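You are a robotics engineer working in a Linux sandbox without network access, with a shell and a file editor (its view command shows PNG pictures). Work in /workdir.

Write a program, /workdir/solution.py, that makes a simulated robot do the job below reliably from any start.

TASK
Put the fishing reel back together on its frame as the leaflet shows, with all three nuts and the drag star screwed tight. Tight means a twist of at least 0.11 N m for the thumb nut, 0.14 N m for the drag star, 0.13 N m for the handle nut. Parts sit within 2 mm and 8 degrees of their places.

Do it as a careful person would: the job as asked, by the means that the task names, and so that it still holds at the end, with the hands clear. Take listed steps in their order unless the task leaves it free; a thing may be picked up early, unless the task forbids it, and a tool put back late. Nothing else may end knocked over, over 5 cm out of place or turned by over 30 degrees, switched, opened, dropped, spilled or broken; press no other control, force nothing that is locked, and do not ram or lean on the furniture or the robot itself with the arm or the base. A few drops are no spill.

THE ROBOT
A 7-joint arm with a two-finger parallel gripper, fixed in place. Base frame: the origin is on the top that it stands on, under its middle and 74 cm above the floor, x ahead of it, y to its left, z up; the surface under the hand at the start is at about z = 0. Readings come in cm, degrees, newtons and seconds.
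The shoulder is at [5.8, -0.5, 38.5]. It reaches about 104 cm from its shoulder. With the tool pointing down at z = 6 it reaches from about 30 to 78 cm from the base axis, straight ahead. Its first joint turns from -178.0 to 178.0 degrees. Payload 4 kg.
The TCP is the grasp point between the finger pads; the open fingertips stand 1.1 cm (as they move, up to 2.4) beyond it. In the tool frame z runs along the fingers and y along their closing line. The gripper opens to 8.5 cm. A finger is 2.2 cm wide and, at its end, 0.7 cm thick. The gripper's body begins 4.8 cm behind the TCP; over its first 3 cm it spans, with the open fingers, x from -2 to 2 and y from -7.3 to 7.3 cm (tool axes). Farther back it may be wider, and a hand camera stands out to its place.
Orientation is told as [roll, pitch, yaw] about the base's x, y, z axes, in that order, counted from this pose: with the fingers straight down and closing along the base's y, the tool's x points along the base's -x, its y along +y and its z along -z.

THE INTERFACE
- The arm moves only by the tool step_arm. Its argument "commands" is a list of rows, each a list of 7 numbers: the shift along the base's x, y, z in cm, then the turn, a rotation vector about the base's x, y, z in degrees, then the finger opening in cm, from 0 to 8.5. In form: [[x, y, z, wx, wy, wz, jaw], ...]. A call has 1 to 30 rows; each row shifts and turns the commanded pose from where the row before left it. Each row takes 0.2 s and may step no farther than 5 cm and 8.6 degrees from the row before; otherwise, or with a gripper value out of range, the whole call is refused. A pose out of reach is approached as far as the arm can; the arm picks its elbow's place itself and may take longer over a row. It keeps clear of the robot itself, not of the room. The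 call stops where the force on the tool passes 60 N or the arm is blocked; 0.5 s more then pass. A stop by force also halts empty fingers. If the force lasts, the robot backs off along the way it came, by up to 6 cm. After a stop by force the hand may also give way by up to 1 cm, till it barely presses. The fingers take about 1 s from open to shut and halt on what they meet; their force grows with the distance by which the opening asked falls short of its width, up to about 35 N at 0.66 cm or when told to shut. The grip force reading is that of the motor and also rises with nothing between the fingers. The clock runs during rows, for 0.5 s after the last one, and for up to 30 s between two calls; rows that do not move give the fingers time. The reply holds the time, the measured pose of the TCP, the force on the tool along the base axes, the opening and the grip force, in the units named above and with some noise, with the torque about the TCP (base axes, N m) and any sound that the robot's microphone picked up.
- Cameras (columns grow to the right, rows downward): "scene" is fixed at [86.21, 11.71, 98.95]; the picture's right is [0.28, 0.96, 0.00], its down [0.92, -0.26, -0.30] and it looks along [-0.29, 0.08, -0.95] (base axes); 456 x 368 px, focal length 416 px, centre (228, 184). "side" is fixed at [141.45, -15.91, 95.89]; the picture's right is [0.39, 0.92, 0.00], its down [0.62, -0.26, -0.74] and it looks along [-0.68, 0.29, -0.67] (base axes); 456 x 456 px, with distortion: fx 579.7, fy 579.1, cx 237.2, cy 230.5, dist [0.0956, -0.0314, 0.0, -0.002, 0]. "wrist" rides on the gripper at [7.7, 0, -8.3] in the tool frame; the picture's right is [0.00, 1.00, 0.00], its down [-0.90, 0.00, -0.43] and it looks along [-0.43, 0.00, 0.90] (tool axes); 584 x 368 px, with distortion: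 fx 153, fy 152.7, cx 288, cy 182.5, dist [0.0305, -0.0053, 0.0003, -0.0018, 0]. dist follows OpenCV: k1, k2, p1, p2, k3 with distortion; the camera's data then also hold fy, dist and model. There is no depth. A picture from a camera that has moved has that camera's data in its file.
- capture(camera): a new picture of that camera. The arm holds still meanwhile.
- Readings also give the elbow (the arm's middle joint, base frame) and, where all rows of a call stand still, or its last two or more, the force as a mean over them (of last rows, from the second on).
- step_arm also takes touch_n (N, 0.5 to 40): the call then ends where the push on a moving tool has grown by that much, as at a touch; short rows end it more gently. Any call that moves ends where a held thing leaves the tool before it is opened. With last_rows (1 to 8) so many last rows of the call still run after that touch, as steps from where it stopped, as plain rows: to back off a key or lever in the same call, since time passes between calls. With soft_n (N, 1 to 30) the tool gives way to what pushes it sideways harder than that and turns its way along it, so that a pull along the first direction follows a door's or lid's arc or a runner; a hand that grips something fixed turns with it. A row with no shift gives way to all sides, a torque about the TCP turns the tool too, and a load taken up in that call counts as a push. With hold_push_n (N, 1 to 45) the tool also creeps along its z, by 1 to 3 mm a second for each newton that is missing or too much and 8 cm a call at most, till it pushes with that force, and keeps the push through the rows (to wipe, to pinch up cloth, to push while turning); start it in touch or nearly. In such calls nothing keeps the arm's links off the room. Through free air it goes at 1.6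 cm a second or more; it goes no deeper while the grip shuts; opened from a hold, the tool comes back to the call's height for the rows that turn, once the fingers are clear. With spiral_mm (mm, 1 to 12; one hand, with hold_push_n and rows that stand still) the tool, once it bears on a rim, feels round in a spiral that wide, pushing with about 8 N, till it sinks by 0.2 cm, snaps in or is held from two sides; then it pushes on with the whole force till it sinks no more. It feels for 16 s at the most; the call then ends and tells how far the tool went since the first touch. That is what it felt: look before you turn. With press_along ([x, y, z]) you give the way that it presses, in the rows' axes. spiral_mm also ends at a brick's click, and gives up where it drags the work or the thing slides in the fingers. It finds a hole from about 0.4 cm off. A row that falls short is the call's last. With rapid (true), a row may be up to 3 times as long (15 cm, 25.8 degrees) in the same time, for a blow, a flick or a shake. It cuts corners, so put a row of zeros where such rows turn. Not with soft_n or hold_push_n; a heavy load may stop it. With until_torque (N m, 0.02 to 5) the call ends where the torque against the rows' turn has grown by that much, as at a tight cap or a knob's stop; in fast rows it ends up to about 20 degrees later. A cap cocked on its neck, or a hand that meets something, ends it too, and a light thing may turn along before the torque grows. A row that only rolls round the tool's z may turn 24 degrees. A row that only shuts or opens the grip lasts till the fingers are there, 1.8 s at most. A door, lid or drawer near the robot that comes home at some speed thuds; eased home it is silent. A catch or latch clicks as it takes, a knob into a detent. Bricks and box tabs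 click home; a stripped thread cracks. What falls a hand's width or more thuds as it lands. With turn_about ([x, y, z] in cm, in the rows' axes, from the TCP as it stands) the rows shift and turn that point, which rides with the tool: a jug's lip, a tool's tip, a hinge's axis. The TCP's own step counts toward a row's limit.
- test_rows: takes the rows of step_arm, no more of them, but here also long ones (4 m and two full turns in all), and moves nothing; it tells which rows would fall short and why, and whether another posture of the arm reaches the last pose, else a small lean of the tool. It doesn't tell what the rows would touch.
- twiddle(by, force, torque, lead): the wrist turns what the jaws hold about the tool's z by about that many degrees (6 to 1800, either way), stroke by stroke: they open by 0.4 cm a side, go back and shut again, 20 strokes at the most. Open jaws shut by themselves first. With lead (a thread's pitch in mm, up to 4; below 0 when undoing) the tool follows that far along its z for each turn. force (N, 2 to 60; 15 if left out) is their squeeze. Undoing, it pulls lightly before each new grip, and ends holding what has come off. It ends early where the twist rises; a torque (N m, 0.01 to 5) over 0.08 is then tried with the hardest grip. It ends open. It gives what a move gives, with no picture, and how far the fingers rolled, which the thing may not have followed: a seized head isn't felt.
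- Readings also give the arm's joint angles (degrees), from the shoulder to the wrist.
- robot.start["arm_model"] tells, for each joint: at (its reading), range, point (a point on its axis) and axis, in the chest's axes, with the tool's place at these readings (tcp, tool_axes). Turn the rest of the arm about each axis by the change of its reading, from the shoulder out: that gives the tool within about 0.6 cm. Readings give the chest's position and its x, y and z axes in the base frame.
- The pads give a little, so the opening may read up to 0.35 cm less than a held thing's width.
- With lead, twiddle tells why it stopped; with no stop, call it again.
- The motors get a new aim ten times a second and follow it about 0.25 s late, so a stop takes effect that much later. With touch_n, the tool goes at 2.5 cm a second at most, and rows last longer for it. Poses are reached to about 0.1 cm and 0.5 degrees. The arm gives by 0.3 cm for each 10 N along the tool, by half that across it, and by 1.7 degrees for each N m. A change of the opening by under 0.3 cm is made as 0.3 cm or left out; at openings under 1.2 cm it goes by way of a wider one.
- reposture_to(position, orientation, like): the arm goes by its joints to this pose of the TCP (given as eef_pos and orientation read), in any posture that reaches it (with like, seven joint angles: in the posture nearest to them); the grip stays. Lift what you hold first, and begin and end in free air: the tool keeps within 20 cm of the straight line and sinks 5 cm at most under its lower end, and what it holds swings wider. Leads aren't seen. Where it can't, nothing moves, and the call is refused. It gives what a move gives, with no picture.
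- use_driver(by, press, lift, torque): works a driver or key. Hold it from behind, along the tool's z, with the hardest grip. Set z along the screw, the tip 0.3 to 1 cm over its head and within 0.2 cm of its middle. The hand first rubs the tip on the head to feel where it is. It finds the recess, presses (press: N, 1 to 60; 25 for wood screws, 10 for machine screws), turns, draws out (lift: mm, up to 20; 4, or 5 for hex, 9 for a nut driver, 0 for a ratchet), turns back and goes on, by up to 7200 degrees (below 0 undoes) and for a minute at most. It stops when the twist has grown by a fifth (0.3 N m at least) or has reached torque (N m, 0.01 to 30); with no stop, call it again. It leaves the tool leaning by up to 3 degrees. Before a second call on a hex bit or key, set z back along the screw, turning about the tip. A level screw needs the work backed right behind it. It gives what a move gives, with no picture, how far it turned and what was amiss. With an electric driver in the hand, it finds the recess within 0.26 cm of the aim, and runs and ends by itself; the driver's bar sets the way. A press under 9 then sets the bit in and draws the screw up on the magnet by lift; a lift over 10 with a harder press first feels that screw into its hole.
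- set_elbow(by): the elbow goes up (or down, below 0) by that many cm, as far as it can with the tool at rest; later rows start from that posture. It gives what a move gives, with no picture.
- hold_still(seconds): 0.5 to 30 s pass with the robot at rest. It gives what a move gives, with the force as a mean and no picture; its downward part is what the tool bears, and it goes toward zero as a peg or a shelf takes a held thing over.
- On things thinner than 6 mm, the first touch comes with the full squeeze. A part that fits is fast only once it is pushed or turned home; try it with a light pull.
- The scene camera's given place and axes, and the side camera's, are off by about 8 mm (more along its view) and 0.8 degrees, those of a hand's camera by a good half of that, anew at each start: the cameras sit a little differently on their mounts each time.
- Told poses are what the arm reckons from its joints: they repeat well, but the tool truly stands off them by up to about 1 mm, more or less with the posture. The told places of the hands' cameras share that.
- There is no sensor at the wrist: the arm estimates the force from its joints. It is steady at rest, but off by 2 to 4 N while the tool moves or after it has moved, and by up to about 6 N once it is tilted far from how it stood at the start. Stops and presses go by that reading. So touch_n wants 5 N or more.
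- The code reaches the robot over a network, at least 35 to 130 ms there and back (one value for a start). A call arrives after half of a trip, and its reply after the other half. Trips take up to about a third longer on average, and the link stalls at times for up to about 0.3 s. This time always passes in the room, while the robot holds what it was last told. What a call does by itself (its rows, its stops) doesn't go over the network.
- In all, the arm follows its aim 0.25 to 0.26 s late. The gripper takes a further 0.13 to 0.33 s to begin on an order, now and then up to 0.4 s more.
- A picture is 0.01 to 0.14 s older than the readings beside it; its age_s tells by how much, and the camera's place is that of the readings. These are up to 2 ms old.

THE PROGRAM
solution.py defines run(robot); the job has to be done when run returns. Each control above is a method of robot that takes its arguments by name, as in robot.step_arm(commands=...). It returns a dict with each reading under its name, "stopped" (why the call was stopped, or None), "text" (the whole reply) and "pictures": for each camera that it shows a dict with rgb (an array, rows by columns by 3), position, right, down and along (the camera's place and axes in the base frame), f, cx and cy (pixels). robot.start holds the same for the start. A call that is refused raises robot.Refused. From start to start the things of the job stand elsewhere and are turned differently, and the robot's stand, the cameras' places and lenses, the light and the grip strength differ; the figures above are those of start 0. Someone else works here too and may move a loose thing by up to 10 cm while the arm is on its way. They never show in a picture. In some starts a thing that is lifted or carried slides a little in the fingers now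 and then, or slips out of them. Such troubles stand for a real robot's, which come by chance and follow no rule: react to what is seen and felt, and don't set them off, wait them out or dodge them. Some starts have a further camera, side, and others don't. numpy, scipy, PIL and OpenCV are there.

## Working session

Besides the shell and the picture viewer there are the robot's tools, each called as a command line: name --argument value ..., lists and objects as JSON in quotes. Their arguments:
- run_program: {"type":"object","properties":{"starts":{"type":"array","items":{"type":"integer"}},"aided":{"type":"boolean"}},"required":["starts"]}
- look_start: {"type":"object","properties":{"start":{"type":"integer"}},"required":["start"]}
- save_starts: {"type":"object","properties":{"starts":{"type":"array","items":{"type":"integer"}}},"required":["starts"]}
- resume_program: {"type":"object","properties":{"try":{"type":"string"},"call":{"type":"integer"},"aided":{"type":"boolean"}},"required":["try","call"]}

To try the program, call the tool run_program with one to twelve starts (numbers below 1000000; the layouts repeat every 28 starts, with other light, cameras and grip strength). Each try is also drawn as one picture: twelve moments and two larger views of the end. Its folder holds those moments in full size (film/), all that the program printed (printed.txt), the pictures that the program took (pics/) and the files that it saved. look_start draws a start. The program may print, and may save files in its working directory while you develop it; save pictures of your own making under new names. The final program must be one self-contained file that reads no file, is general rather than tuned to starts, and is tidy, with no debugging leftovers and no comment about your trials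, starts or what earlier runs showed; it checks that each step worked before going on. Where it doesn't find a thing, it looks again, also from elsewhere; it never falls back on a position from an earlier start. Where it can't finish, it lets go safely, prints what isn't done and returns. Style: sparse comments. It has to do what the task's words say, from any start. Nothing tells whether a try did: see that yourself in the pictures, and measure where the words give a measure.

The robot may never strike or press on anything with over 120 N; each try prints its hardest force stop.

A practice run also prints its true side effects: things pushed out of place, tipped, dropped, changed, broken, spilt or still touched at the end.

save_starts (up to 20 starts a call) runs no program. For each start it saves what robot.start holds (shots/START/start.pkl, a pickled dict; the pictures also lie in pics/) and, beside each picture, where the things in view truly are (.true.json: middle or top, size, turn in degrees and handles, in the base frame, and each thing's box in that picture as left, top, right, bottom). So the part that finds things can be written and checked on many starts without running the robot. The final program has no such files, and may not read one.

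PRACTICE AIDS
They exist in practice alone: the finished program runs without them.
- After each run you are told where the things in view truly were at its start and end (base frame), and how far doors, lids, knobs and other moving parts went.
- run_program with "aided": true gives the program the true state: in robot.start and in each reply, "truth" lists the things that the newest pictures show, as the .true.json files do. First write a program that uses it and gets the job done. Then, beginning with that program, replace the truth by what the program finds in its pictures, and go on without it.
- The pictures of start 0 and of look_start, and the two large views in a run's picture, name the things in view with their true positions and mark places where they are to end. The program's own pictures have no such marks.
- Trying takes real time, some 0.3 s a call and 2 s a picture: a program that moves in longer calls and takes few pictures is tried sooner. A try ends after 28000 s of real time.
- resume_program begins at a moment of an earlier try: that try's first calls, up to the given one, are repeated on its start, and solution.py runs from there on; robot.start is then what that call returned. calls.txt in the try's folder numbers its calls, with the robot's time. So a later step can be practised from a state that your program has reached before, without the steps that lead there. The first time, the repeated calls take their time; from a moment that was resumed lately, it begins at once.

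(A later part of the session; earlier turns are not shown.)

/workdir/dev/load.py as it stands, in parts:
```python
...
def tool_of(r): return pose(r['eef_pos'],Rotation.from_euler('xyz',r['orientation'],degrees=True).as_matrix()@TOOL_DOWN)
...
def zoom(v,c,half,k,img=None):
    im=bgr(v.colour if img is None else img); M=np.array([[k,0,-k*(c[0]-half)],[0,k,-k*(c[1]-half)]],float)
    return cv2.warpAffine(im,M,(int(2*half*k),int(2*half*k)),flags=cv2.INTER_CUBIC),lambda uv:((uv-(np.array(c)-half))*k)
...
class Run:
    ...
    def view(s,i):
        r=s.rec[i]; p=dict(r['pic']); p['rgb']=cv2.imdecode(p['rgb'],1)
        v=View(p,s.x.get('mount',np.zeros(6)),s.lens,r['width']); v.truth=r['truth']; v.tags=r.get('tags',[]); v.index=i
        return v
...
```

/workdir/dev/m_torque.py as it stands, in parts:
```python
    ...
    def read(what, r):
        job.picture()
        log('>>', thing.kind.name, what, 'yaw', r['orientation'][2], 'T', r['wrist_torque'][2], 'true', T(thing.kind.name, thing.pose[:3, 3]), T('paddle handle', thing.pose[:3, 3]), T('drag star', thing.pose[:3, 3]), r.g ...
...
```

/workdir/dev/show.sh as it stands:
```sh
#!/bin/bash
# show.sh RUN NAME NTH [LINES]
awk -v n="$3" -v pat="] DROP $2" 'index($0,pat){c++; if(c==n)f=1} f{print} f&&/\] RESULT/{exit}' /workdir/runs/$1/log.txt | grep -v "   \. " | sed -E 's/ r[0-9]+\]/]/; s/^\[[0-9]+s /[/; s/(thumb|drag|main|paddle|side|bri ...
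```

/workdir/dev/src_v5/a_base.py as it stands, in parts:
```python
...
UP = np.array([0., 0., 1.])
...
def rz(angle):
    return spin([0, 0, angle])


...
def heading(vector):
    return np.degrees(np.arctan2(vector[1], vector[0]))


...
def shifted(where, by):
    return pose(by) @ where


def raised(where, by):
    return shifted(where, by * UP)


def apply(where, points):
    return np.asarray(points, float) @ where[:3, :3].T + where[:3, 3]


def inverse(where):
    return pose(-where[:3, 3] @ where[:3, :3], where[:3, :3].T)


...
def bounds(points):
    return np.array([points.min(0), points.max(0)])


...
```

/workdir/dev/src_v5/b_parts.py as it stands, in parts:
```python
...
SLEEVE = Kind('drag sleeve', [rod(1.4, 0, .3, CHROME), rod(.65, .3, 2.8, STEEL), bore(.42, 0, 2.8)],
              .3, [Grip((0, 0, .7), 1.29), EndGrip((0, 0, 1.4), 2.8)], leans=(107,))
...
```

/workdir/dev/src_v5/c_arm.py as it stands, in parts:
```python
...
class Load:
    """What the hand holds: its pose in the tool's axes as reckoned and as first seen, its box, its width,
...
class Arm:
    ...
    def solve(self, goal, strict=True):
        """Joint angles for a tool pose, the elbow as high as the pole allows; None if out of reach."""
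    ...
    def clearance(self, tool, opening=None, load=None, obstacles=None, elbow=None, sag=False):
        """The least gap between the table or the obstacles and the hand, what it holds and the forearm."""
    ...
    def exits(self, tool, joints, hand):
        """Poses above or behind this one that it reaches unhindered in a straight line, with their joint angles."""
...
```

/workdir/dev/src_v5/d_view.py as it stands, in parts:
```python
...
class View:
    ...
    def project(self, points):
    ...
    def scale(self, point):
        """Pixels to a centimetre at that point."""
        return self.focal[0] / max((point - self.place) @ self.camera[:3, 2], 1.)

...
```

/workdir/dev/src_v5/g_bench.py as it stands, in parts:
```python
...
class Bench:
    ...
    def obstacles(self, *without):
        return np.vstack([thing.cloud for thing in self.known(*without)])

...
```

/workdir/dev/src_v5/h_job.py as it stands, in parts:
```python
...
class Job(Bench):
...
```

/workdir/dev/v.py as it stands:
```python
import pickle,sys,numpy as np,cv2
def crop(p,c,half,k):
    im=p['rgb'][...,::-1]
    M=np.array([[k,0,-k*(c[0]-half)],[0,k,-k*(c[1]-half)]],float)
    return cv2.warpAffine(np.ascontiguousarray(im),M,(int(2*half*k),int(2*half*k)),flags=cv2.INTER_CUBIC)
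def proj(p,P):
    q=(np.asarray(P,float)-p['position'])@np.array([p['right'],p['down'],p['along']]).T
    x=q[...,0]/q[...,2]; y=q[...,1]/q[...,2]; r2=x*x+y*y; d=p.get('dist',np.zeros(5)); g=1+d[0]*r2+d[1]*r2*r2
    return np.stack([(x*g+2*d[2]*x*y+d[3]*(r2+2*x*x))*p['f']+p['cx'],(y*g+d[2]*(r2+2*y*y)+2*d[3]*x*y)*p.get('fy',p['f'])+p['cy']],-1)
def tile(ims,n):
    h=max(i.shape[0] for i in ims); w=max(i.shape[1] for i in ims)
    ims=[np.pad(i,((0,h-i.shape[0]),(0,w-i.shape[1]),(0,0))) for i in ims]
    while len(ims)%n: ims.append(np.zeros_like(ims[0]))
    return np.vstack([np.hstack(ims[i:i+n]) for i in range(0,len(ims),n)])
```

```bash
cd /workdir; grep -E "^\[[0-9]+s #(33[2-9]|34[0-4]) " runs/026_start38/log.txt | grep "  \. " | cut -c1-200; cat dev/t_shove.py | head -50
```

```text
[736s #332 p97 r1549]    . step 1  p [40.97, -11.32, 10.01] o [0.0, 0.0, -120.3] F [-2.2, -0.7, 2.3] w 2.36 g 0.1 q [-19, 40, -1, 122, 2, 18, 75] ['mean force: [-2.26, -0.66, 2.3]']
[738s #333 p97 r1554]    . step 2  p [40.92, -11.35, 16.03] o [0.1, 0.0, -120.4] F [-1.3, -0.6, -0.6] w 2.36 g 0.0 q [-20, 31, -2, 120, 2, 28, 75] 
[744s #334 p97 r1562]    . repo 0  p [38.66, 4.18, 9.38] o [16.7, -31.4, -135.0] F [-1.5, -3.1, 0.1] w 2.36 g 0.0 q [30, 52, 0, 110, 32, 50, -8] 
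[744s #335 p97 r1563]    . step 1  p [38.59, 4.14, 6.33] o [16.8, -31.5, -135.1] F [-1.5, -2.9, 2.6] w 2.36 g 0.1 q [30, 56, 1, 109, 33, 46, -10] 
[746s #337 p98 r1566]    . step 1  p [38.54, 3.96, 5.93] o [16.7, -31.4, -132.3] F [0.8, -2.1, 3.2] w 2.36 g 0.0 q [32, 56, 2, 110, 35, 44, -10] 
[746s #338 p98 r1566]    . step 1  p [38.69, 3.93, 5.93] o [16.7, -31.4, -132.3] F [-1.6, -1.6, 2.4] w 2.36 g 0.0 q [31, 56, 2, 110, 35, 44, -10] 
[747s #339 p98 r1567]    . step 1  p [38.47, 3.96, 5.98] o [17.2, -31.6, -132.1] F [-0.9, -2.0, 1.4] w 2.36 g 0.0 q [32, 56, 2, 111, 35, 44, -10] 
[748s #340 p98 r1568]    . step 1  p [38.65, 3.93, 5.98] o [16.7, -31.4, -132.3] F [-2.6, -2.4, 1.5] w 2.36 g 0.1 q [31, 56, 2, 110, 35, 44, -10] 
[750s #341 p98 r1570]    . step 5 {'touch_n': 8.0} p [38.12, 1.79, 2.92] o [16.7, -31.4, -132.3] F [-2.8, -1.8, 2.6] w 2.36 g 0.1 q [31, 60, 4, 112, 38, 38, -12] ["stopped in row 5: the force on the t
[752s #342 p98 r1572]    . step 1  p [38.12, 1.8, 2.92] o [16.7, -31.4, -132.3] F [-2.6, -1.8, 2.1] w 1.33 g 22.9 q [31, 60, 4, 112, 38, 38, -12] ['mean force: [-2.59, -1.7, 2.35]']
[753s #344 p99 r1576]    . step 3  p [38.13, 1.83, 4.16] o [16.7, -31.4, -132.3] F [-1.2, -3.3, 1.6] w 1.33 g 22.4 q [31, 58, 4, 113, 37, 40, -11] 
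exec(open('/workdir/dev/load.py').read())
class F:
    def __init__(s,st): s.start=st
class Done(Exception): pass
def log(*a):
    if a[0]=='SHOVE': raise Done(a)
r=Run('019_start102'); job=Job(F(r.start)); job.frame=r.x['frame']; job.leaflet=r.x['leaflet']
for t,s in zip(job.things[:2],SEATS): t.pose=job.frame@pose(s.place); t.fitted=True
job.things[7].pose=flat(47.59,21.91); job.things[5].pose=flat(57.26,21.71); job.things[3].pose=flat(39.74,29.54)
p=job.things[2]; p.pose=flat(49.14,21.13,-29.5)@PINION.resting(90)
t0=time.time(); print(len(job.grasps(p)),time.time()-t0)
try: job.shove(p); print('none')
except Done as e: print(e,time.time()-t0)
rng=np.random.default_rng(0); import collections; C=collections.Counter()
for n in range(150):
    i=rng.choice([2,3,4,5,7,9,11]); 
    for k,(t,s) in enumerate(zip(job.things,SEATS)): t.pose=job.frame@pose(s.place) if k<i else None; t.fitted=k<i
    p=job.things[i]; lean=rng.choice((0,*p.kind.leans)); onboard=rng.random()<.35
    fixed=KDTree(job.obstacles())
    while True:
        xy=rng.uniform(-1,1,2)*(11,9); inside=abs(xy[0])<8 and abs(xy[1])<5.7
        if inside!=onboard or np.hypot(*xy)<4.6: continue
        p.pose=job.frame@flat(*xy,rng.uniform(0,360),2.*onboard)@p.kind.resting(lean); p.askew=onboard
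        c=p.cloud; c=c[c[:,2]>2.4] if onboard else c
        if onboard and len(c)==0: break
        l=apply(inverse(job.frame),p.cloud)
        if not onboard and ((abs(l[:,0])<8)&(abs(l[:,1])<5.7)&(l[:,2]<2)).any(): continue
        if .15<fixed.query(c)[0].min()<(9 if onboard else .8): break
    t0=time.time(); res='grasp'
    if not job.grasps(p):
        try: job.shove(p); res='NONE'
        except Done as e: res='shove'; print(p.kind.name,lean,xy.round(1),onboard,e.args[0][4:],round(time.time()-t0,1))
        if res=='NONE': print('NONE',p.kind.name,lean,xy.round(1),onboard,round(time.time()-t0,1))
    C[onboard,res]+=1
print(C)
```

```bash
cd /workdir; export OMP_NUM_THREADS=1; cat > /tmp/a.py <<'E'
exec(open('/workdir/dev/load.py').read())
class F:
    def __init__(s,st): s.start=st
r=Run('026_start38'); job=Job(F(r.start)); job.frame=r.x['frame']; job.leaflet=r.x['leaflet']
d=[d for d in r.x['drops'] if d['name']=='drag sleeve'][0]
for t,(n,p,f) in zip(job.things,d['known']): t.pose=p; t.fitted=f
print([(n,None if p is None else apply(inverse(job.frame),p[:3,3]).round(1),f) for n,p,f in d['known']]); print(apply(inverse(job.frame),job.leaflet[:3,3]), heading((inverse(job.frame)@job.leaflet)[:3,0]))
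v=r.view(98); g=v.tags[0]; print(g[:2])
arm=job.arm; tool=tool_of(dict(eef_pos=[38.13, 1.83, 4.16],orientation=[16.7, -31.4, -132.3]))
held=inverse(raised(tool,-1.2))@g[2]
arm.aim=arm.tool=tool; arm.joints=np.array([31, 58, 4, 113, 37, 40, -11.]); arm.width=1.33
for slack in (1,2,2.6):
    arm.load=Load(held,held,bounds(SLEEVE.cloud),1.33,slack)
    arm.obstacles=job.obstacles(); hand=dict(opening=1.33,load=arm.load)
    print(arm.clearance(tool,**hand), [(e[0]) for e in arm.exits(tool,arm.joints,hand)])
for way in (UP,-tool[:3,2],rz(heading(-tool[:3, 2])) @ (.97, 0, .24)):
    print([round(arm.clearance(shifted(tool,way*l),**hand),2) for l in range(0,14)], [arm.solve(shifted(tool,way*l),False) is not None for l in range(0,14)])
print(apply(inverse(job.frame),tool[:3,3]), (inverse(job.frame)@tool)[:3,:3])
E
python /tmp/a.py
```

```text
[('line spool', array([0. , 0. , 2.5]), True), ('bridge plate', array([0. , 0. , 8.4]), True), ('pinion', array([0. , 0. , 8.9]), True), ('main gear', array([ 0. , -2.7,  8.9]), True), ('drag washer', array([ 0. , -2.7,  9.9]), True), ('drag sleeve', None, False), ('side cover', array([15.5, -0.8,  0. ]), False), ('thumb nut', array([41.4,  6.5,  0. ]), False), ('thumb nut', array([23.4, 12.1,  0. ]), False), ('drag star', array([ 20.1, -18.7,   0. ]), False), ('paddle handle', array([27.5,  2.9,  0. ]), False), ('handle nut', array([-14.1,  -1.8,   0. ]), False), ('spool block', array([-18.9,   8. ,   0. ]), False), ('washer peg', array([-28. , -13.6,   0. ]), False)]
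[ 7.2 29.5  0. ] 9.0
('hand', 'drag sleeve')
0.4988724020131521 [3, 6, 9, 12, 15, 18, 21, 24, 27, 30, 3, 6, 9, 12, 15, 18, 21, 24, 27, 30]
0.4988724020131521 [6, 9, 12, 15, 18, 21, 24, 27, 30, 6, 9, 12, 15, 18, 21, 24, 27, 30]
0.4988724020131521 [6, 9, 12, 15, 18, 21, 24, 27, 30, 6, 9, 12, 15, 18, 21, 24, 27, 30]
[np.float64(0.5), np.float64(1.22), np.float64(1.93), np.float64(2.38), np.float64(2.86), np.float64(3.33), np.float64(3.82), np.float64(4.25), np.float64(4.75), np.float64(5.18), np.float64(5.68), np.float64(6.11), np.float64(6.62), np.float64(7.04)] [True, True, True, True, True, True, True, True, True, True, True, True, True, True]
[np.float64(0.5), np.float64(1.22), np.float64(1.38), np.float64(1.58), np.float64(1.76), np.float64(1.95), np.float64(2.04), np.float64(2.32), np.float64(2.4), np.float64(2.67), np.float64(2.77), np.float64(3.02), np.float64(3.15), np.float64(3.38)] [True, True, True, True, True, True, True, True, True, True, True, True, True, True]
[np.float64(0.5), np.float64(0.74), np.float64(0.62), np.float64(0.29), np.float64(0.33), np.float64(0.04), np.float64(-0.24), np.float64(-0.24), np.float64(-0.46), np.float64(-0.78), np.float64(-0.71), np.float64(-0.99), np.float64(-1.31), np.float64(-1.24)] [True, True, True, True, True, True, True, True, True, True, True, True, True, True]
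[-6.653 10.405  4.16 ] [[ 0.853  0.19  -0.487]
 [ 0.036 -0.951 -0.308]
 [-0.521  0.245 -0.818]]
```

```bash
cd /workdir; for r in 019 026; do echo $r; grep -h "REFUSED" runs/${r}_*/log.txt | sed -E 's/^\[[^]]*\]//' | sort | uniq -c; grep -hc "\. repo" runs/${r}_*/log.txt | paste -sd+ | bc; done; grep -l test_rows dev/*.py dev/*/*.py; grep -B1 -A2 "REFUSED" runs/026_start{28,30,32,34,40,42,44,46}/log.txt runs/019_*/log.txt | sed -E 's/runs\/(...)_start//; s/\/log.txt//; s/ r[0-9]+\]/]/; s/F \[[^]]*\]//; s/ +/ /g' | cut -c1-190 | head -90
```

```text
019
      1     . reposture_to REFUSED it found no way there; nothing moved
026
     30     . reposture_to REFUSED it found no way there; nothing moved
30-[1527s #466 p168] . step 3 p [35.9, 27.92, 18.49] o [0.6, 44.9, -90.1] w 0.0 g 28.8 q [0, 40, -15, 134, 85, -34, -9] 
30:[1527s #466 p168] . reposture_to REFUSED it found no way there; nothing moved
30-[1531s #467 p168] . step 17 p [36.56, 35.05, 18.64] o [-0.2, 0.3, -40.3] w 0.0 g 29.6 q [19, 47, -50, 99, 43, 55, 54] 
30-[1533s #468 p168] . set_ 0 {'by': 20} p [36.56, 34.98, 18.63] o [-0.2, 0.3, -40.3] w 0.0 g 28.6 q [38, 38, -16, 100, 14, 45, 79] ['out of reach, approached as far as the arm can: row 1']
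--
30-[2786s #992 p316] . step 3 p [50.39, 24.48, 15.79] o [0.4, -38.0, 175.9] w 2.07 g 36.8 q [20, 69, -1, 47, -14, 100, -22] 
30:[2786s #992 p316] . reposture_to REFUSED it found no way there; nothing moved
30-[2794s #993 p316] . step 30 p [31.24, 22.32, 8.99] o [6.4, 55.0, 166.4] w 2.07 g 36.9 q [109, 67, 28, 128, 64, 27, -175] ["out of reach, approached as far as the arm can: row 29 (row 29: 
30-[2795s #994 p316] . set_ 0 {'by': 20} p [31.26, 22.33, 8.98] o [6.4, 55.0, 166.4] w 2.07 g 37.3 q [108, 67, 28, 128, 64, 27, -175] ['out of reach, approached as far as the arm can: row 1'
--
30-[2797s #995 p316] STAGE handle nut [33. 21.97 0. ] 1.0
30:[2797s #995 p316] . reposture_to REFUSED it found no way there; nothing moved
30-[2801s #996 p316] . step 9 p [31.21, 22.3, 8.97] o [6.1, 54.9, 166.0] w 2.07 g 36.4 q [108, 67, 28, 128, 64, 27, -175] 
30-[2802s #997 p316] . set_ 0 {'by': 20} p [31.21, 22.33, 8.93] o [6.2, 55.0, 166.1] w 2.07 g 36.6 q [108, 67, 28, 128, 64, 27, -175] ['out of reach, approached as far as the arm can: row 1'
--
30-[2804s #998 p316] STAGE handle nut [33. 21.97 0. ] 1.0
30:[2804s #998 p316] . reposture_to REFUSED it found no way there; nothing moved
30-[2808s #999 p316] . step 9 p [31.13, 22.29, 8.92] o [6.1, 55.1, 165.8] w 2.07 g 37.4 q [108, 67, 28, 128, 64, 27, -175] 
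30-[2809s #1000 p316] . set_ 0 {'by': 20} p [31.16, 22.26, 8.94] o [6.2, 55.1, 165.8] w 2.07 g 36.7 q [108, 67, 28, 128, 64, 27, -175] ['out of reach, approached as far as the arm can: row 1
--
30-[2810s #1001 p316] STAGE handle nut [33. 21.97 0. ] 1.0
30:[2810s #1001 p316] . reposture_to REFUSED it found no way there; nothing moved
30-[2814s #1002 p316] . step 8 p [31.17, 22.3, 8.97] o [5.9, 54.9, 165.5] w 2.07 g 36.3 q [109, 67, 28, 128, 64, 27, -175] 
30-[2815s #1003 p316] . set_ 0 {'by': 20} p [31.17, 22.29, 8.99] o [6.0, 54.9, 165.7] w 2.07 g 37.2 q [109, 67, 28, 128, 64, 27, -175] ['out of reach, approached as far as the arm can: row 1
--
30-[2817s #1004 p316] STAGE handle nut [33. 21.97 0. ] 1.0
30:[2817s #1004 p316] . reposture_to REFUSED it found no way there; nothing moved
30-[2821s #1005 p316] . step 9 p [31.43, 21.62, 9.1] o [8.9, 55.7, 167.7] w 2.07 g 36.2 q [108, 68, 28, 128, 62, 27, -172] ["out of reach, approached as far as the arm can: row 9 (row 9: the
30-[2822s #1006 p316] . set_ 0 {'by': 20} p [31.44, 21.61, 9.1] o [9.0, 55.7, 167.9] w 2.07 g 36.9 q [107, 67, 26, 128, 64, 30, -174] ['out of reach, approached as far as the arm can: row 1'
--
30-[2824s #1007 p316] STAGE handle nut [33. 21.97 0. ] 1.0
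30:[2824s #1007 p316] . reposture_to REFUSED it found no way there; nothing moved
30-[2828s #1008 p316] . step 9 p [31.44, 21.61, 9.17] o [9.2, 55.8, 168.1] w 2.07 g 37.0 q [108, 68, 28, 128, 62, 28, -172] 
30-[2829s #1009 p316] . set_ 0 {'by': 20} p [31.47, 21.56, 9.16] o [9.3, 55.9, 168.1] w 2.07 g 36.3 q [108, 68, 28, 128, 62, 28, -172] ['out of reach, approached as far as the arm can: row 1
--
30-[2831s #1010 p316] STAGE handle nut [33. 21.97 0. ] 1.0
30:[2831s #1010 p316] . reposture_to REFUSED it found no way there; nothing moved
30-[2835s #1011 p316] . step 9 p [31.44, 21.62, 9.12] o [9.0, 55.8, 168.0] w 2.07 g 36.9 q [108, 68, 28, 128, 62, 28, -173] 
30-[2836s #1012 p316] . set_ 0 {'by': 20} p [31.44, 21.62, 9.11] o [9.1, 55.9, 168.0] w 2.07 g 36.6 q [108, 68, 28, 128, 62, 28, -172] ['out of reach, approached as far as the arm can: row 1
--
30-[2838s #1013 p316] STAGE handle nut [33. 21.97 0. ] 1.0
30:[2838s #1013 p316] . reposture_to REFUSED it found no way there; nothing moved
30-[2842s #1014 p316] . step 9 p [31.36, 21.62, 9.12] o [9.3, 55.9, 168.0] w 2.07 g 37.2 q [108, 68, 28, 128, 61, 28, -172] 
30-[2843s #1015 p316] . set_ 0 {'by': 20} p [31.39, 21.57, 9.12] o [9.4, 56.0, 168.1] w 2.07 g 36.5 q [108, 68, 28, 128, 61, 28, -172] ['out of reach, approached as far as the arm can: row 1
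--
30-[2845s #1016 p316] STAGE handle nut [33. 21.97 0. ] 1.0
30:[2845s #1016 p316] . reposture_to REFUSED it found no way there; nothing moved
30-[2849s #1017 p316] . step 9 p [31.44, 21.59, 9.11] o [9.0, 55.9, 167.9] w 2.07 g 37.0 q [108, 68, 28, 128, 62, 28, -172] 
30-[2850s #1018 p316] . set_ 0 {'by': 20} p [31.45, 21.57, 9.11] o [9.1, 55.9, 167.9] w 2.07 g 37.2 q [108, 68, 28, 128, 62, 28, -172] ['out of reach, approached as far as the arm can: row 1
--
30-[2852s #1019 p316] STAGE handle nut [33. 21.97 0. ] 1.0
30:[2852s #1019 p316] . reposture_to REFUSED it found no way there; nothing moved
30-[2856s #1020 p316] . step 9 p [31.4, 21.63, 9.15] o [9.0, 55.7, 167.9] w 2.07 g 36.6 q [108, 68, 28, 128, 62, 28, -172] 
30-[2857s #1021 p316] . set_ 0 {'by': 20} p [31.42, 21.58, 9.15] o [9.1, 55.7, 167.9] w 2.07 g 37.4 q [108, 68, 28, 128, 62, 28, -172] ['out of reach, approached as far as the arm can: row 1
--
30-[2859s #1022 p316] STAGE handle nut [33. 21.97 0. ] 1.0
30:[2859s #1022 p316] . reposture_to REFUSED it found no way there; nothing moved
30-[2863s #1023 p316] . step 9 p [31.44, 21.58, 9.18] o [8.8, 55.7, 167.5] w 2.07 g 37.0 q [109, 68, 28, 128, 61, 27, -172] 
30-[2864s #1024 p316] . set_ 0 {'by': 20} p [31.45, 21.56, 9.16] o [8.9, 55.8, 167.6] w 2.07 g 36.8 q [106, 67, 25, 128, 64, 30, -175] ['out of reach, approached as far as the arm can: row 1
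--
32-[1326s #424 p140] . step 1 p [34.52, -0.38, 6.84] o [0.2, -29.9, 136.4] w 1.81 g 28.5 q [-16, 52, -1, 113, -19, 43, -11] 
32:[1326s #424 p140] . reposture_to REFUSED it found no way there; nothing moved
32-[1335s #425 p140] . step 30 p [30.58, -17.12, 10.93] o [-42.4, 47.2, 154.3] w 1.81 g 28.7 q [-125, 82, -47, 132, -1, 13, 92] 
32-[1337s #426 p140] . step 7 p [25.61, -24.72, 10.5] o [0.3, 59.7, -179.9] w 1.81 g 28.6 q [-144, 86, -48, 136, 14, 1, 107] 
--
40-[1858s #712 p220] . step 1 p [65.84, 31.23, 14.25] o [-0.1, 44.9, 171.9] w 1.48 g 37.1 q [55, 56, 21, 93, 77, 18, -127] 
40:[1858s #712 p220] . reposture_to REFUSED it found no way there; nothing moved
40-[1864s #713 p220] . step 21 p [58.62, 14.06, 6.27] o [0.0, 45.2, -179.9] w 1.48 g 36.6 q [64, 78, 56, 126, 21, -48, -80] 
40-[1867s #714 p220] . set_ 0 {'by': 20} p [58.64, 14.09, 6.3] o [-0.2, 45.1, 180.0] w 1.48 g 36.4 q [34, 61, 13, 125, -15, -46, -18] ['out of reach, approached as far as the arm can: row 1'
--
40-[3434s #1261 p365] . step 1 p [38.16, 45.1, 9.72] o [-9.3, 44.4, 128.3] w 2.07 g 36.7 q [75, 68, -1, 68, 44, 72, -148] 
40:[3434s #1261 p365] . reposture_to REFUSED it found no way there; nothing moved
40-[3442s #1262 p365] . step 29 p [37.4, 43.88, 6.64] o [0.1, -44.7, 0.1] w 2.07 g 36.5 q [68, 62, -14, 104, 93, 55, 22] 
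40-[3446s #1263 p365] . step 12 {'touch_n': 8.0} p [37.45, 43.95, 2.56] o [0.4, -45.1, -0.3] w 2.07 g 36.8 q [69, 68, -13, 102, 96, 54, 17] ["stopped in row 12: the force on the tool changed
--
46-[1512s #602 p226] . step 2 p [48.16, 9.54, 9.45] o [-0.3, 54.9, -65.5] w 1.41 g 44.0 q [-16, 68, -3, 83, -39, 75, 155] 
46:[1512s #602 p226] . reposture_to REFUSED it found no way there; nothing moved
46-[1523s #603 p226] . step 28 p [37.37, 13.14, 16.49] o [-0.1, -45.1, -30.1] w 1.41 g 43.6 q [102, 57, 58, 141, 14, 0, 75] 
46-[1528s #604 p226] . set_ 0 {'by': 20} p [37.42, 13.17, 16.5] o [0.0, -45.0, -30.1] w 1.41 g 44.5 q [80, 44, 24, 140, 89, 29, -2] ['out of reach, approached as far as the arm can: row 1']
--
46-[2319s #913 p317] . step 3 p [81.16, 21.53, 12.77] o [18.7, -36.5, -71.0] w 1.73 g 43.9 q [30, 75, 1, 38, 44, 60, 64] 
46:[2319s #913 p317] . reposture_to REFUSED it found no way there; nothing moved
46-[2328s #914 p317] . step 20 p [59.12, -7.65, 18.43] o [-0.8, 51.9, -165.4] w 1.73 g 43.4 q [-43, 47, -23, 129, 33, -36, 13] 
46-[2330s #915 p317] . set_ 0 {'by': 20} p [59.07, -7.65, 18.35] o [-0.9, 51.9, -165.9] w 1.73 g 43.7 q [-25, 44, 1, 130, 45, -48, -7] ['out of reach, approached as far as the arm can: row 1
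--
46-[2961s #1177 p381] . step 2 p [43.37, 13.46, 9.62] o [0.4, 44.7, -58.1] w 2.11 g 43.9 q [-10, 59, -6, 97, -35, 59, 155] 
46:[2961s #1177 p381] . reposture_to REFUSED it found no way there; nothing moved
46-[2971s #1178 p381] . step 27 p [35.94, 17.77, 13.05] o [-0.2, -45.3, -29.4] w 2.11 g 43.5 q [105, 62, 52, 134, 6, 7, 74] 
46-[2975s #1179 p381] . set_ 0 {'by': 20} p [35.98, 17.87, 13.04] o [-0.2, -45.3, -29.5] w 2.11 g 44.2 q [82, 50, 17, 133, 79, 32, 2] ['out of reach, approached as far as the arm can: row 1'
--bash: bc: command not found
bash: bc: command not found
```

```bash
cd /workdir; export OMP_NUM_THREADS=1; cat > /tmp/a.py <<'E'
exec(open('/workdir/dev/load.py').read())
ims=[]
for name in ('026_start28','026_start42'):
    r=Run(name); up=[];dn=[]
    for i in range(len(r.rec)):
        ts=[t for t in r.rec[i]['truth'] or [] if t['name']=='drag star']
        if not ts: continue
        t=ts[0]; pos=np.array(r.rec[i]['pic']['position']); d=np.linalg.norm(pos-t['centre'])
        if d<24: (dn if t['tilt']>90 else up).append((d,i,t))
    for L in (up,dn):
        L.sort(key=lambda e:e[0]); k=0
        for d,i,t in L:
            v=r.view(i); c=v.project(np.array(t['centre']))
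            if not(40<c[0]<540 and 30<c[1]<330): continue
            print(name,i,round(d,1),t['centre'],t['tilt'],t['foot_top_z'],t['size'])
            half=3.6*v.scale(np.array(t['centre']))
            im,f=zoom(v,c,half,160/half,img=v.colour*1.7); ims.append(cv2.resize(im,(320,320))); k+=1
            if k==5: break
        while k<5: ims.append(np.zeros((320,320,3),'u1')); k+=1
    del r
cv2.imwrite('/workdir/pics/m.png',tile(ims,5))
E
rm -f pics/m.png; python /tmp/a.py
```

```text
026_start28 173 12.7 [62.1, 4.9, 0.5] 0 [0.0, 0.9] [4.6, 4.2, 0.9]
026_start28 168 13.0 [78.7, 21.0, 0.5] 0 [0.0, 0.9] [4.6, 4.2, 0.9]
026_start28 123 15.2 [78.7, 20.9, 0.5] 0 [0.0, 0.9] [4.6, 4.2, 0.9]
026_start28 172 16.5 [62.0, 5.0, 0.5] 0 [0.0, 0.9] [4.6, 4.2, 0.9]
026_start28 167 16.7 [78.7, 20.9, 0.5] 0 [0.0, 0.9] [4.6, 4.2, 0.9]
026_start28 181 12.7 [58.1, 11.0, 0.5] 180 [0.0, 0.9] [4.6, 4.2, 0.9]
026_start28 182 12.8 [50.0, 26.2, 17.4] 180 [16.9, 17.8] [4.6, 4.2, 0.9]
026_start28 219 13.9 [50.0, 26.4, 13.4] 180 [13.0, 13.9] [4.6, 4.2, 0.9]
026_start28 200 15.1 [50.0, 26.4, 13.4] 180 [13.0, 13.9] [4.6, 4.2, 0.9]
026_start28 195 15.5 [50.0, 26.4, 13.4] 180 [13.0, 13.9] [4.6, 4.2, 0.9]
026_start42 124 12.7 [58.9, 13.2, 0.5] 0 [0.0, 0.9] [4.6, 4.2, 0.9]
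026_start42 119 13.1 [82.7, 16.9, 0.5] 0 [0.0, 0.9] [4.6, 4.2, 0.9]
026_start42 123 16.5 [58.9, 13.1, 0.5] 0 [0.0, 0.9] [4.6, 4.2, 0.9]
026_start42 118 16.8 [82.8, 16.8, 0.5] 0 [0.0, 0.9] [4.6, 4.2, 0.9]
026_start42 117 18.3 [82.8, 16.8, 0.5] 0 [0.0, 0.9] [4.6, 4.2, 0.9]
026_start42 152 9.2 [49.9, 31.4, 13.4] 180 [13.0, 13.9] [4.6, 4.2, 0.9]
026_start42 133 12.9 [55.0, 22.1, 0.5] 179 [0.0, 0.9] [4.6, 4.2, 0.9]
026_start42 134 13.1 [50.1, 31.2, 17.1] 177 [16.4, 17.7] [4.6, 4.2, 0.9]
026_start42 144 16.0 [49.9, 31.4, 13.4] 180 [13.0, 13.9] [4.6, 4.2, 0.9]
026_start42 142 16.0 [49.9, 31.4, 13.4] 180 [13.0, 13.9] [4.6, 4.2, 0.9]
```

View /workdir/pics/m.png

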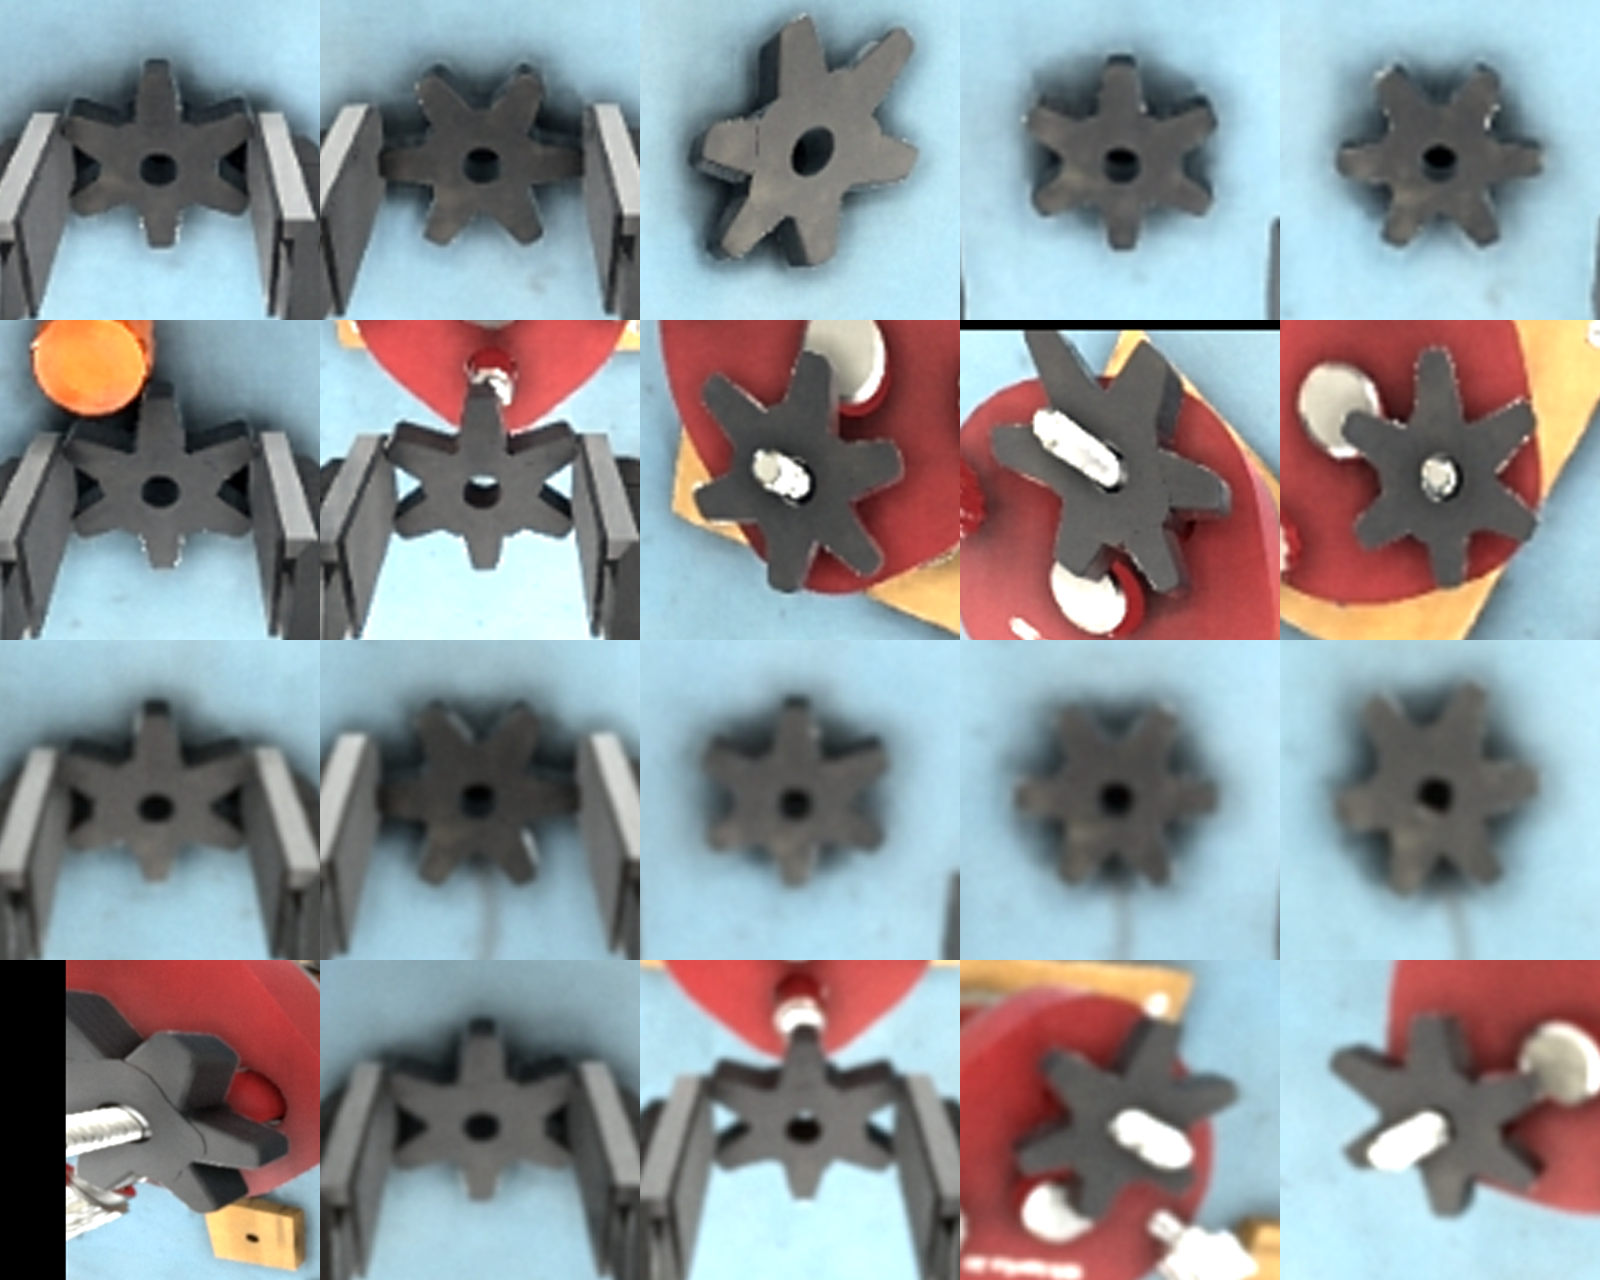

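```bash
cd /workdir; grep -h "foot drag star" runs/019_*/log.txt runs/026_*/log.txt | awk '{print $NF}' | tr '\n' ' '; echo; awk '/\] DROP drag star/{f=1} f{print} f&&/\] RESULT/{exit}' runs/026_start42/log.txt | awk '/slide drag star/{f=1} f' | sed -E 's/ r[0-9]+\]/]/; s/q \[[^]]*\]//; s/ +/ /g' | cut -c1-330 | head -40
```

```text
0.0 0.03 0.01 0.03 0.02 0.01 0.01 0.04 0.0 0.03 -0.01 -0.39 0.02 0.02 0.75 
[1144s #518 p135] slide drag star 0.132 -0.123 0.0
[1145s #519 p135] . step 1 p [50.16, 31.41, 19.24] o [0.1, 0.0, -90.4] F [-0.2, 0.3, 1.4] w 4.14 g 40.0 ['mean force: [-0.1, 0.32, 1.48]']
[1146s #520 p135] . step 1 p [50.05, 31.46, 19.1] o [0.1, 0.0, -90.4] F [0.2, -0.1, 1.2] w 4.14 g 40.4 
[1146s #521 p135] . step 1 p [50.18, 31.4, 19.3] o [0.1, 0.0, -89.9] F [0.1, 0.0, 0.2] w 4.14 g 40.1 
[1147s #522 p135] . step 1 p [50.15, 31.36, 19.19] o [0.1, 0.0, -90.4] F [-0.6, 1.2, 1.1] w 4.14 g 40.3 
[1150s #523 p135] . step 10 {'touch_n': 8.0} p [50.1, 31.4, 16.46] o [0.1, 0.0, -90.4] F [-0.8, -0.3, 1.0] w 4.14 g 39.4 ["stopped in row 10: the force on the tool changed by as much as was asked; the commanded pose now lies on the row's line, as far along as the tool got"]
[1150s #523 p135] foot drag star 0.75
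[1152s #524 p135] . step 3 {'hold_push_n': 10, 'spiral_mm': 4, 'press_along': [0, 0, -1]} p [50.11, 31.43, 15.6] o [0.2, -0.5, -90.4] F [0.0, -0.1, 2.4] w 4.14 g 40.7 ['mean force: [-1.48, -0.45, 5.84]', 'the tool went since the first touch: [-0.01, 0.0, -0.83]', 'stopped in row 3: it sank and bears again, or is held from two si
[1153s #525 p135] . step 1 {'touch_n': 8.0} p [50.13, 31.44, 15.6] o [0.2, -0.5, -90.4] F [-1.3, -0.9, 7.1] w 4.14 g 40.0 
[1153s #525 p135] SPIRAL drag star -0.11 0.026
[1155s #526 p135] . step 1 p [50.12, 31.43, 15.6] o [0.2, -0.5, -90.4] F [0.3, 0.1, 1.5] w 5.05 g 0.1 ['mean force: [0.25, 0.04, 1.63]']
[1156s #527 p135] . step 2 p [50.09, 31.42, 16.32] o [0.2, -0.4, -90.4] F [-0.4, 0.3, 0.5] w 5.05 g 0.0 
[1156s #528 p135] . step 1 p [50.11, 31.43, 16.34] o [0.2, -0.5, -90.4] F [-0.2, 0.7, 0.8] w 5.05 g 0.0 ['mean force: [-0.17, 0.76, 0.83]']
[1157s #529 p135] . step 1 p [50.11, 31.42, 19.38] o [0.3, -0.4, -90.4] F [0.1, 0.1, 0.4] w 5.05 g 0.1 
[1158s #530 p135] . repo 0 p [50.04, 31.39, 20.26] o [0.0, 0.0, -89.9] F [-0.1, 0.7, 0.1] w 5.05 g 0.0 
[1159s #531 p135] . step 1 p [50.0, 31.39, 18.22] o [0.0, 0.0, -90.0] F [0.2, 0.2, 0.1] w 5.05 g 0.0 
[1160s #532 p135] . step 1 p [50.1, 31.4, 18.24] o [0.0, 0.0, -89.9] F [0.5, 0.3, 0.3] w 5.05 g 0.0 
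[1161s #533 p135] . step 3 {'touch_n': 8.0} p [50.13, 31.45, 15.77] o [0.0, 0.0, -89.9] F [1.3, 0.9, 2.4] w 5.05 g 0.0 
[1162s #534 p135] . step 1 p [50.14, 31.44, 15.82] o [0.1, 0.0, -89.9] F [1.2, 0.9, 2.4] w 5.05 g 0.1 
[1163s #535 p135] . step 1 p [50.13, 31.45, 15.72] o [0.0, 0.0, -89.9] F [0.6, 0.7, 2.6] w 5.05 g 0.1 
[1164s #536 p135] . step 1 p [50.09, 31.34, 15.71] o [0.1, 0.0, -90.0] F [0.3, 0.7, 1.9] w 5.05 g 0.1 
[1164s #537 p135] . step 1 p [50.03, 31.49, 15.81] o [0.0, 0.0, -89.9] F [0.1, 0.9, 1.4] w 5.05 g 0.0 
[1167s #538 p135] KEYS ['stopped', 'text', 't', 'eef_pos', 'orientation', 'force', 'mean force', 'wrist_torque', 'gripper_width', 'grip_force', 'joint angles', 'elbow', 'chest position', 'chest axes', 'fingers rolled', 'strokes', 'truth', 'pictures']
[1167s #538 p135] . twid 0 {'by': 720, 'torque': 0.22400000000000003, 'lead': 1.25} p [50.54, 31.52, 16.43] o [1.2, 0.5, -89.6] F [3.0, 0.5, 2.6] w 2.24 g 26.0 ['mean force: [0.78, 1.62, 2.44]', 'fingers rolled: 0.0', 'strokes: 0', 'stopped: the grip shut on nothing']
[1167s #538 p135] twiddled drag star 13.4 0.0 0.0
[1169s #539 p135] . step 1 p [50.49, 31.43, 16.31] o [0.1, 0.2, -89.9] F [6.8, 1.2, 10.8] w 2.51 g 11.0 
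[1169s #540 p135] . step 1 p [50.52, 31.44, 16.36] o [0.5, 0.1, -89.4] F [10.7, -0.2, 17.2] w 2.32 g 16.9 
[1170s #541 p135] . step 1 p [50.52, 31.43, 16.34] o [0.4, 0.1, -89.9] F [14.6, -0.9, 25.5] w 2.32 g 17.1 
[1171s #542 p135] . step 1 p [50.49, 31.43, 16.33] o [0.7, 0.2, -89.8] F [18.6, -1.8, 31.1] w 2.32 g 17.3 
[1192s #543 p135] . twid 0 {'by': 720, 'torque': 0.22400000000000003, 'lead': 1.25} p [50.08, 31.3, 16.35] o [0.3, -1.5, -176.0] F [0.1, 0.4, 0.9] w 0.57 g 39.0 ['mean force: [0.35, 0.96, 1.68]', 'fingers rolled: 70.0', 'strokes: 2', 'stopped: the grip shut on nothing']
[1192s #543 p135] twiddled drag star 13.376 70.0 0.0
[1193s #544 p135] . step 1 p [50.19, 31.44, 16.32] o [0.1, 0.1, -176.0] F [-1.2, -1.6, 10.9] w 0.57 g 12.2 
[1195s #545 p135] . step 1 p [50.2, 31.42, 16.3] o [-0.2, 0.2, -176.0] F [-3.2, -3.3, 21.2] w 0.57 g 21.4 
[1196s #546 p135] . step 1 p [50.22, 31.43, 16.3] o [-0.2, 0.1, -176.0] F [-2.2, -4.2, 28.7] w 0.57 g 14.0 
[1198s #547 p135] . step 1 p [50.24, 31.44, 16.29] o [-0.2, 0.0, -176.2] F [-4.8, -7.1, 38.9] w 0.57 g 18.1 
[1287s #548 p135] . twid 0 {'by': 720, 'torque': 0.22400000000000003, 'lead': 1.25} p [49.93, 31.39, 16.41] o [-0.1, 0.1, 134.8] F [0.9, 0.1, 0.5] w 1.29 g 0.0 ['mean force: [0.93, 0.17, 0.7]', 'fingers rolled: 410.0', 'strokes: 11']
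[1287s #548 p135] twiddled drag star 13.233 410.0 0.0
[1288s #549 p135] . step 1 p [50.01, 31.44, 16.32] o [-0.1, 0.0, 134.8] F [-3.8, -2.2, 12.9] w 1.33 g 1.8 
[1290s #550 p135] . step 1 p [50.25, 31.57, 16.31] o [0.2, 0.0, 134.9] F [-6.0, -4.4, 25.1] w 1.1 g 3.3 
[1291s #551 p135] . step 1 p [50.28, 31.59, 16.3] o [-0.4, 0.0, 135.0] F [-5.8, -3.4, 37.4] w 1.22 g 6.6 
```

```bash
cd /workdir; dev/show.sh 026_start30 "pinion" 1 90 | grep -v "stray\|fallen" | head -50; grep LEFT runs/026_start30/log.txt | cut -c1-200;  grep -h "calibrated" runs/026_start{30,46}/log.txt | cut -c1-250
```

```text
[#324 p130] DROP pinion share 0.0 from [-7.95 16.47 7.83] at [-3.37 10.14 0.7 ] z 0.7 tilt 90 away 7.817 intact False
[#324 p130] SLIP pinion [36.99 50.42 7.83]
[#324 p130] SEEK pinion [36.99 50.42 0. ] 27
[#331 p133] found pinion [42.08 43.63 0.8 ] -145.012 0.0 0.675
[#338 p136] confirm pinion [42.06 43.6 0.8 ] moved 0.002 up 0.0 score 0.612 3 (0, 90)
[#338 p136] confirm nut [43.89 48.09 0. ] moved 0.029 up 1.0 score 0.784 1 
[#338 p136] grasp pinion direct False tilt 60.0 30.0 opening 2.62 of 17 r 56.776
[#341 p137] confirm pinion [41.99 43.54 0.8 ] moved 0.092 up 0.0 score 0.627 2 
[#345 p138] gripped pinion 1.56 0.294
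[#346 p138] STAGE pinion [27. 30.97 0. ] 0.965
[#348 p138] SLIP pinion [30.71 31.74 11.24]
[#348 p138] SEEK pinion [30.71 31.74 0. ] 27
[#355 p141] found pinion [35.28 33.78 0.8 ] 82.373 0.0 0.553
[#361 p144] confirm pinion [36.18 34.34 0.8 ] moved 0.027 up 0.0 score 0.581 3 (0, 90)
[#361 p144] SHOVE pinion [36.04 33.51 0. ] 0.0 [0. 2. 0.] 45.0
[#372 p144] TROUBLE there is no way to take hold of the pinion
[#372 p144] SEEK pinion [36.04 35.51 0. ] 27
[#379 p147] found pinion [36.18 34.4 0.8 ] -3.945 0.0 0.603
[#385 p150] confirm pinion [36.19 34.32 0.8 ] moved 0.014 up 0.0 score 0.571 3 (0, 90)
[#385 p150] SHOVE pinion [36.02 33.49 0. ] 0.0 [0. 2. 0.] 45.0
[#393 p150] TROUBLE there is no way to take hold of the pinion
[#393 p150] SEEK pinion [36.02 35.49 0. ] 27
[#400 p153] found pinion [36.17 34.37 0.8 ] -4.304 0.0 0.6
[#406 p156] confirm pinion [36.19 34.32 0.8 ] moved 0.006 up 0.0 score 0.575 3 (0, 90)
[#406 p156] SHOVE pinion [36.04 33.49 0. ] 0.0 [0. 2. 0.] 45.0
[#417 p156] TROUBLE there is no way to take hold of the pinion
[#417 p156] SEEK pinion [36.04 35.49 0. ] 27
[#424 p159] found pinion [36.18 34.37 0.8 ] -3.544 0.0 0.617
[#430 p162] confirm pinion [36.18 34.35 0.8 ] moved 0.002 up 0.0 score 0.568 3 (0, 90)
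[#430 p162] SHOVE pinion [36.04 33.53 0. ] 0.0 [0. 2. 0.] 45.0
[#441 p162] TROUBLE there is no way to take hold of the pinion
[#441 p162] SEEK pinion [36.04 35.53 0. ] 27
[#448 p165] found pinion [35.95 32.99 0.8 ] 171.294 0.0 0.613
[#454 p168] confirm pinion [36.18 34.33 0.8 ] moved 0.007 up 0.0 score 0.556 3 (0, 90)
[#454 p168] SHOVE pinion [36.03 33.5 0. ] 0.0 [0. 2. 0.] 45.0
[#465 p168] TROUBLE there is no way to take hold of the pinion
[#465 p168] SEEK pinion [36.03 35.5 0. ] 27
[#473 p171] found pinion [36.16 34.37 0.8 ] -3.9 0.0 0.588
[#479 p174] confirm pinion [36.18 34.3 0.8 ] moved 0.028 up 0.0 score 0.573 3 (0, 90)
[#479 p174] SHOVE pinion [36.05 33.47 0. ] 0.0 [0. 2. 0.] 45.0
[#487 p174] TROUBLE there is no way to take hold of the pinion
[#487 p174] SEEK pinion [36.05 35.47 0. ] 27
[#494 p177] found pinion [36.04 33.01 0.8 ] 173.025 0.0 0.583
[#500 p180] confirm pinion [36.23 34.31 0.8 ] moved 0.017 up 0.0 score 0.568 3 (0, 90)
[#500 p180] SHOVE pinion [36.09 33.48 0. ] 0.0 [0. 2. 0.] 45.0
[#508 p180] TROUBLE there is no way to take hold of the pinion
[#508 p180] SEEK pinion [36.09 35.48 0. ] 27
[#515 p183] found pinion [36.19 34.37 0.8 ] -4.773 0.0 0.609
[#521 p186] confirm pinion [36.13 34.33 0.8 ] moved 0.035 up 0.0 score 0.589 3 (0, 90)
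[#521 p186] SHOVE pinion [35.99 33.5 0. ] 0.0 [0. 2. 0.] 45.0
[1753s #544 p189 r5864] LEFT {'name': 'pinion', 'centre': [36.2, 33.6, 0.8], 'size': [1.6, 1.5, 1.4], 'yaw': 172.0, 'tilt': 90, 'foot_top_z': [-0.2, 1.8]}
[40s #19 p9 r56] calibrated [-0.01  0.15  0.08  0.22  0.29 -0.13] [45.   33.97] 0.171 0.115 46 leaflet [47.71 64.08] 1.171 18.043
[45s #20 p9 r71] calibrated [-0.04  0.05 -0.25 -0.46  0.25  0.46] [54.89 29.05] 0.107 0.078 45 leaflet [60.83 63.66] 0.107 15.65
```

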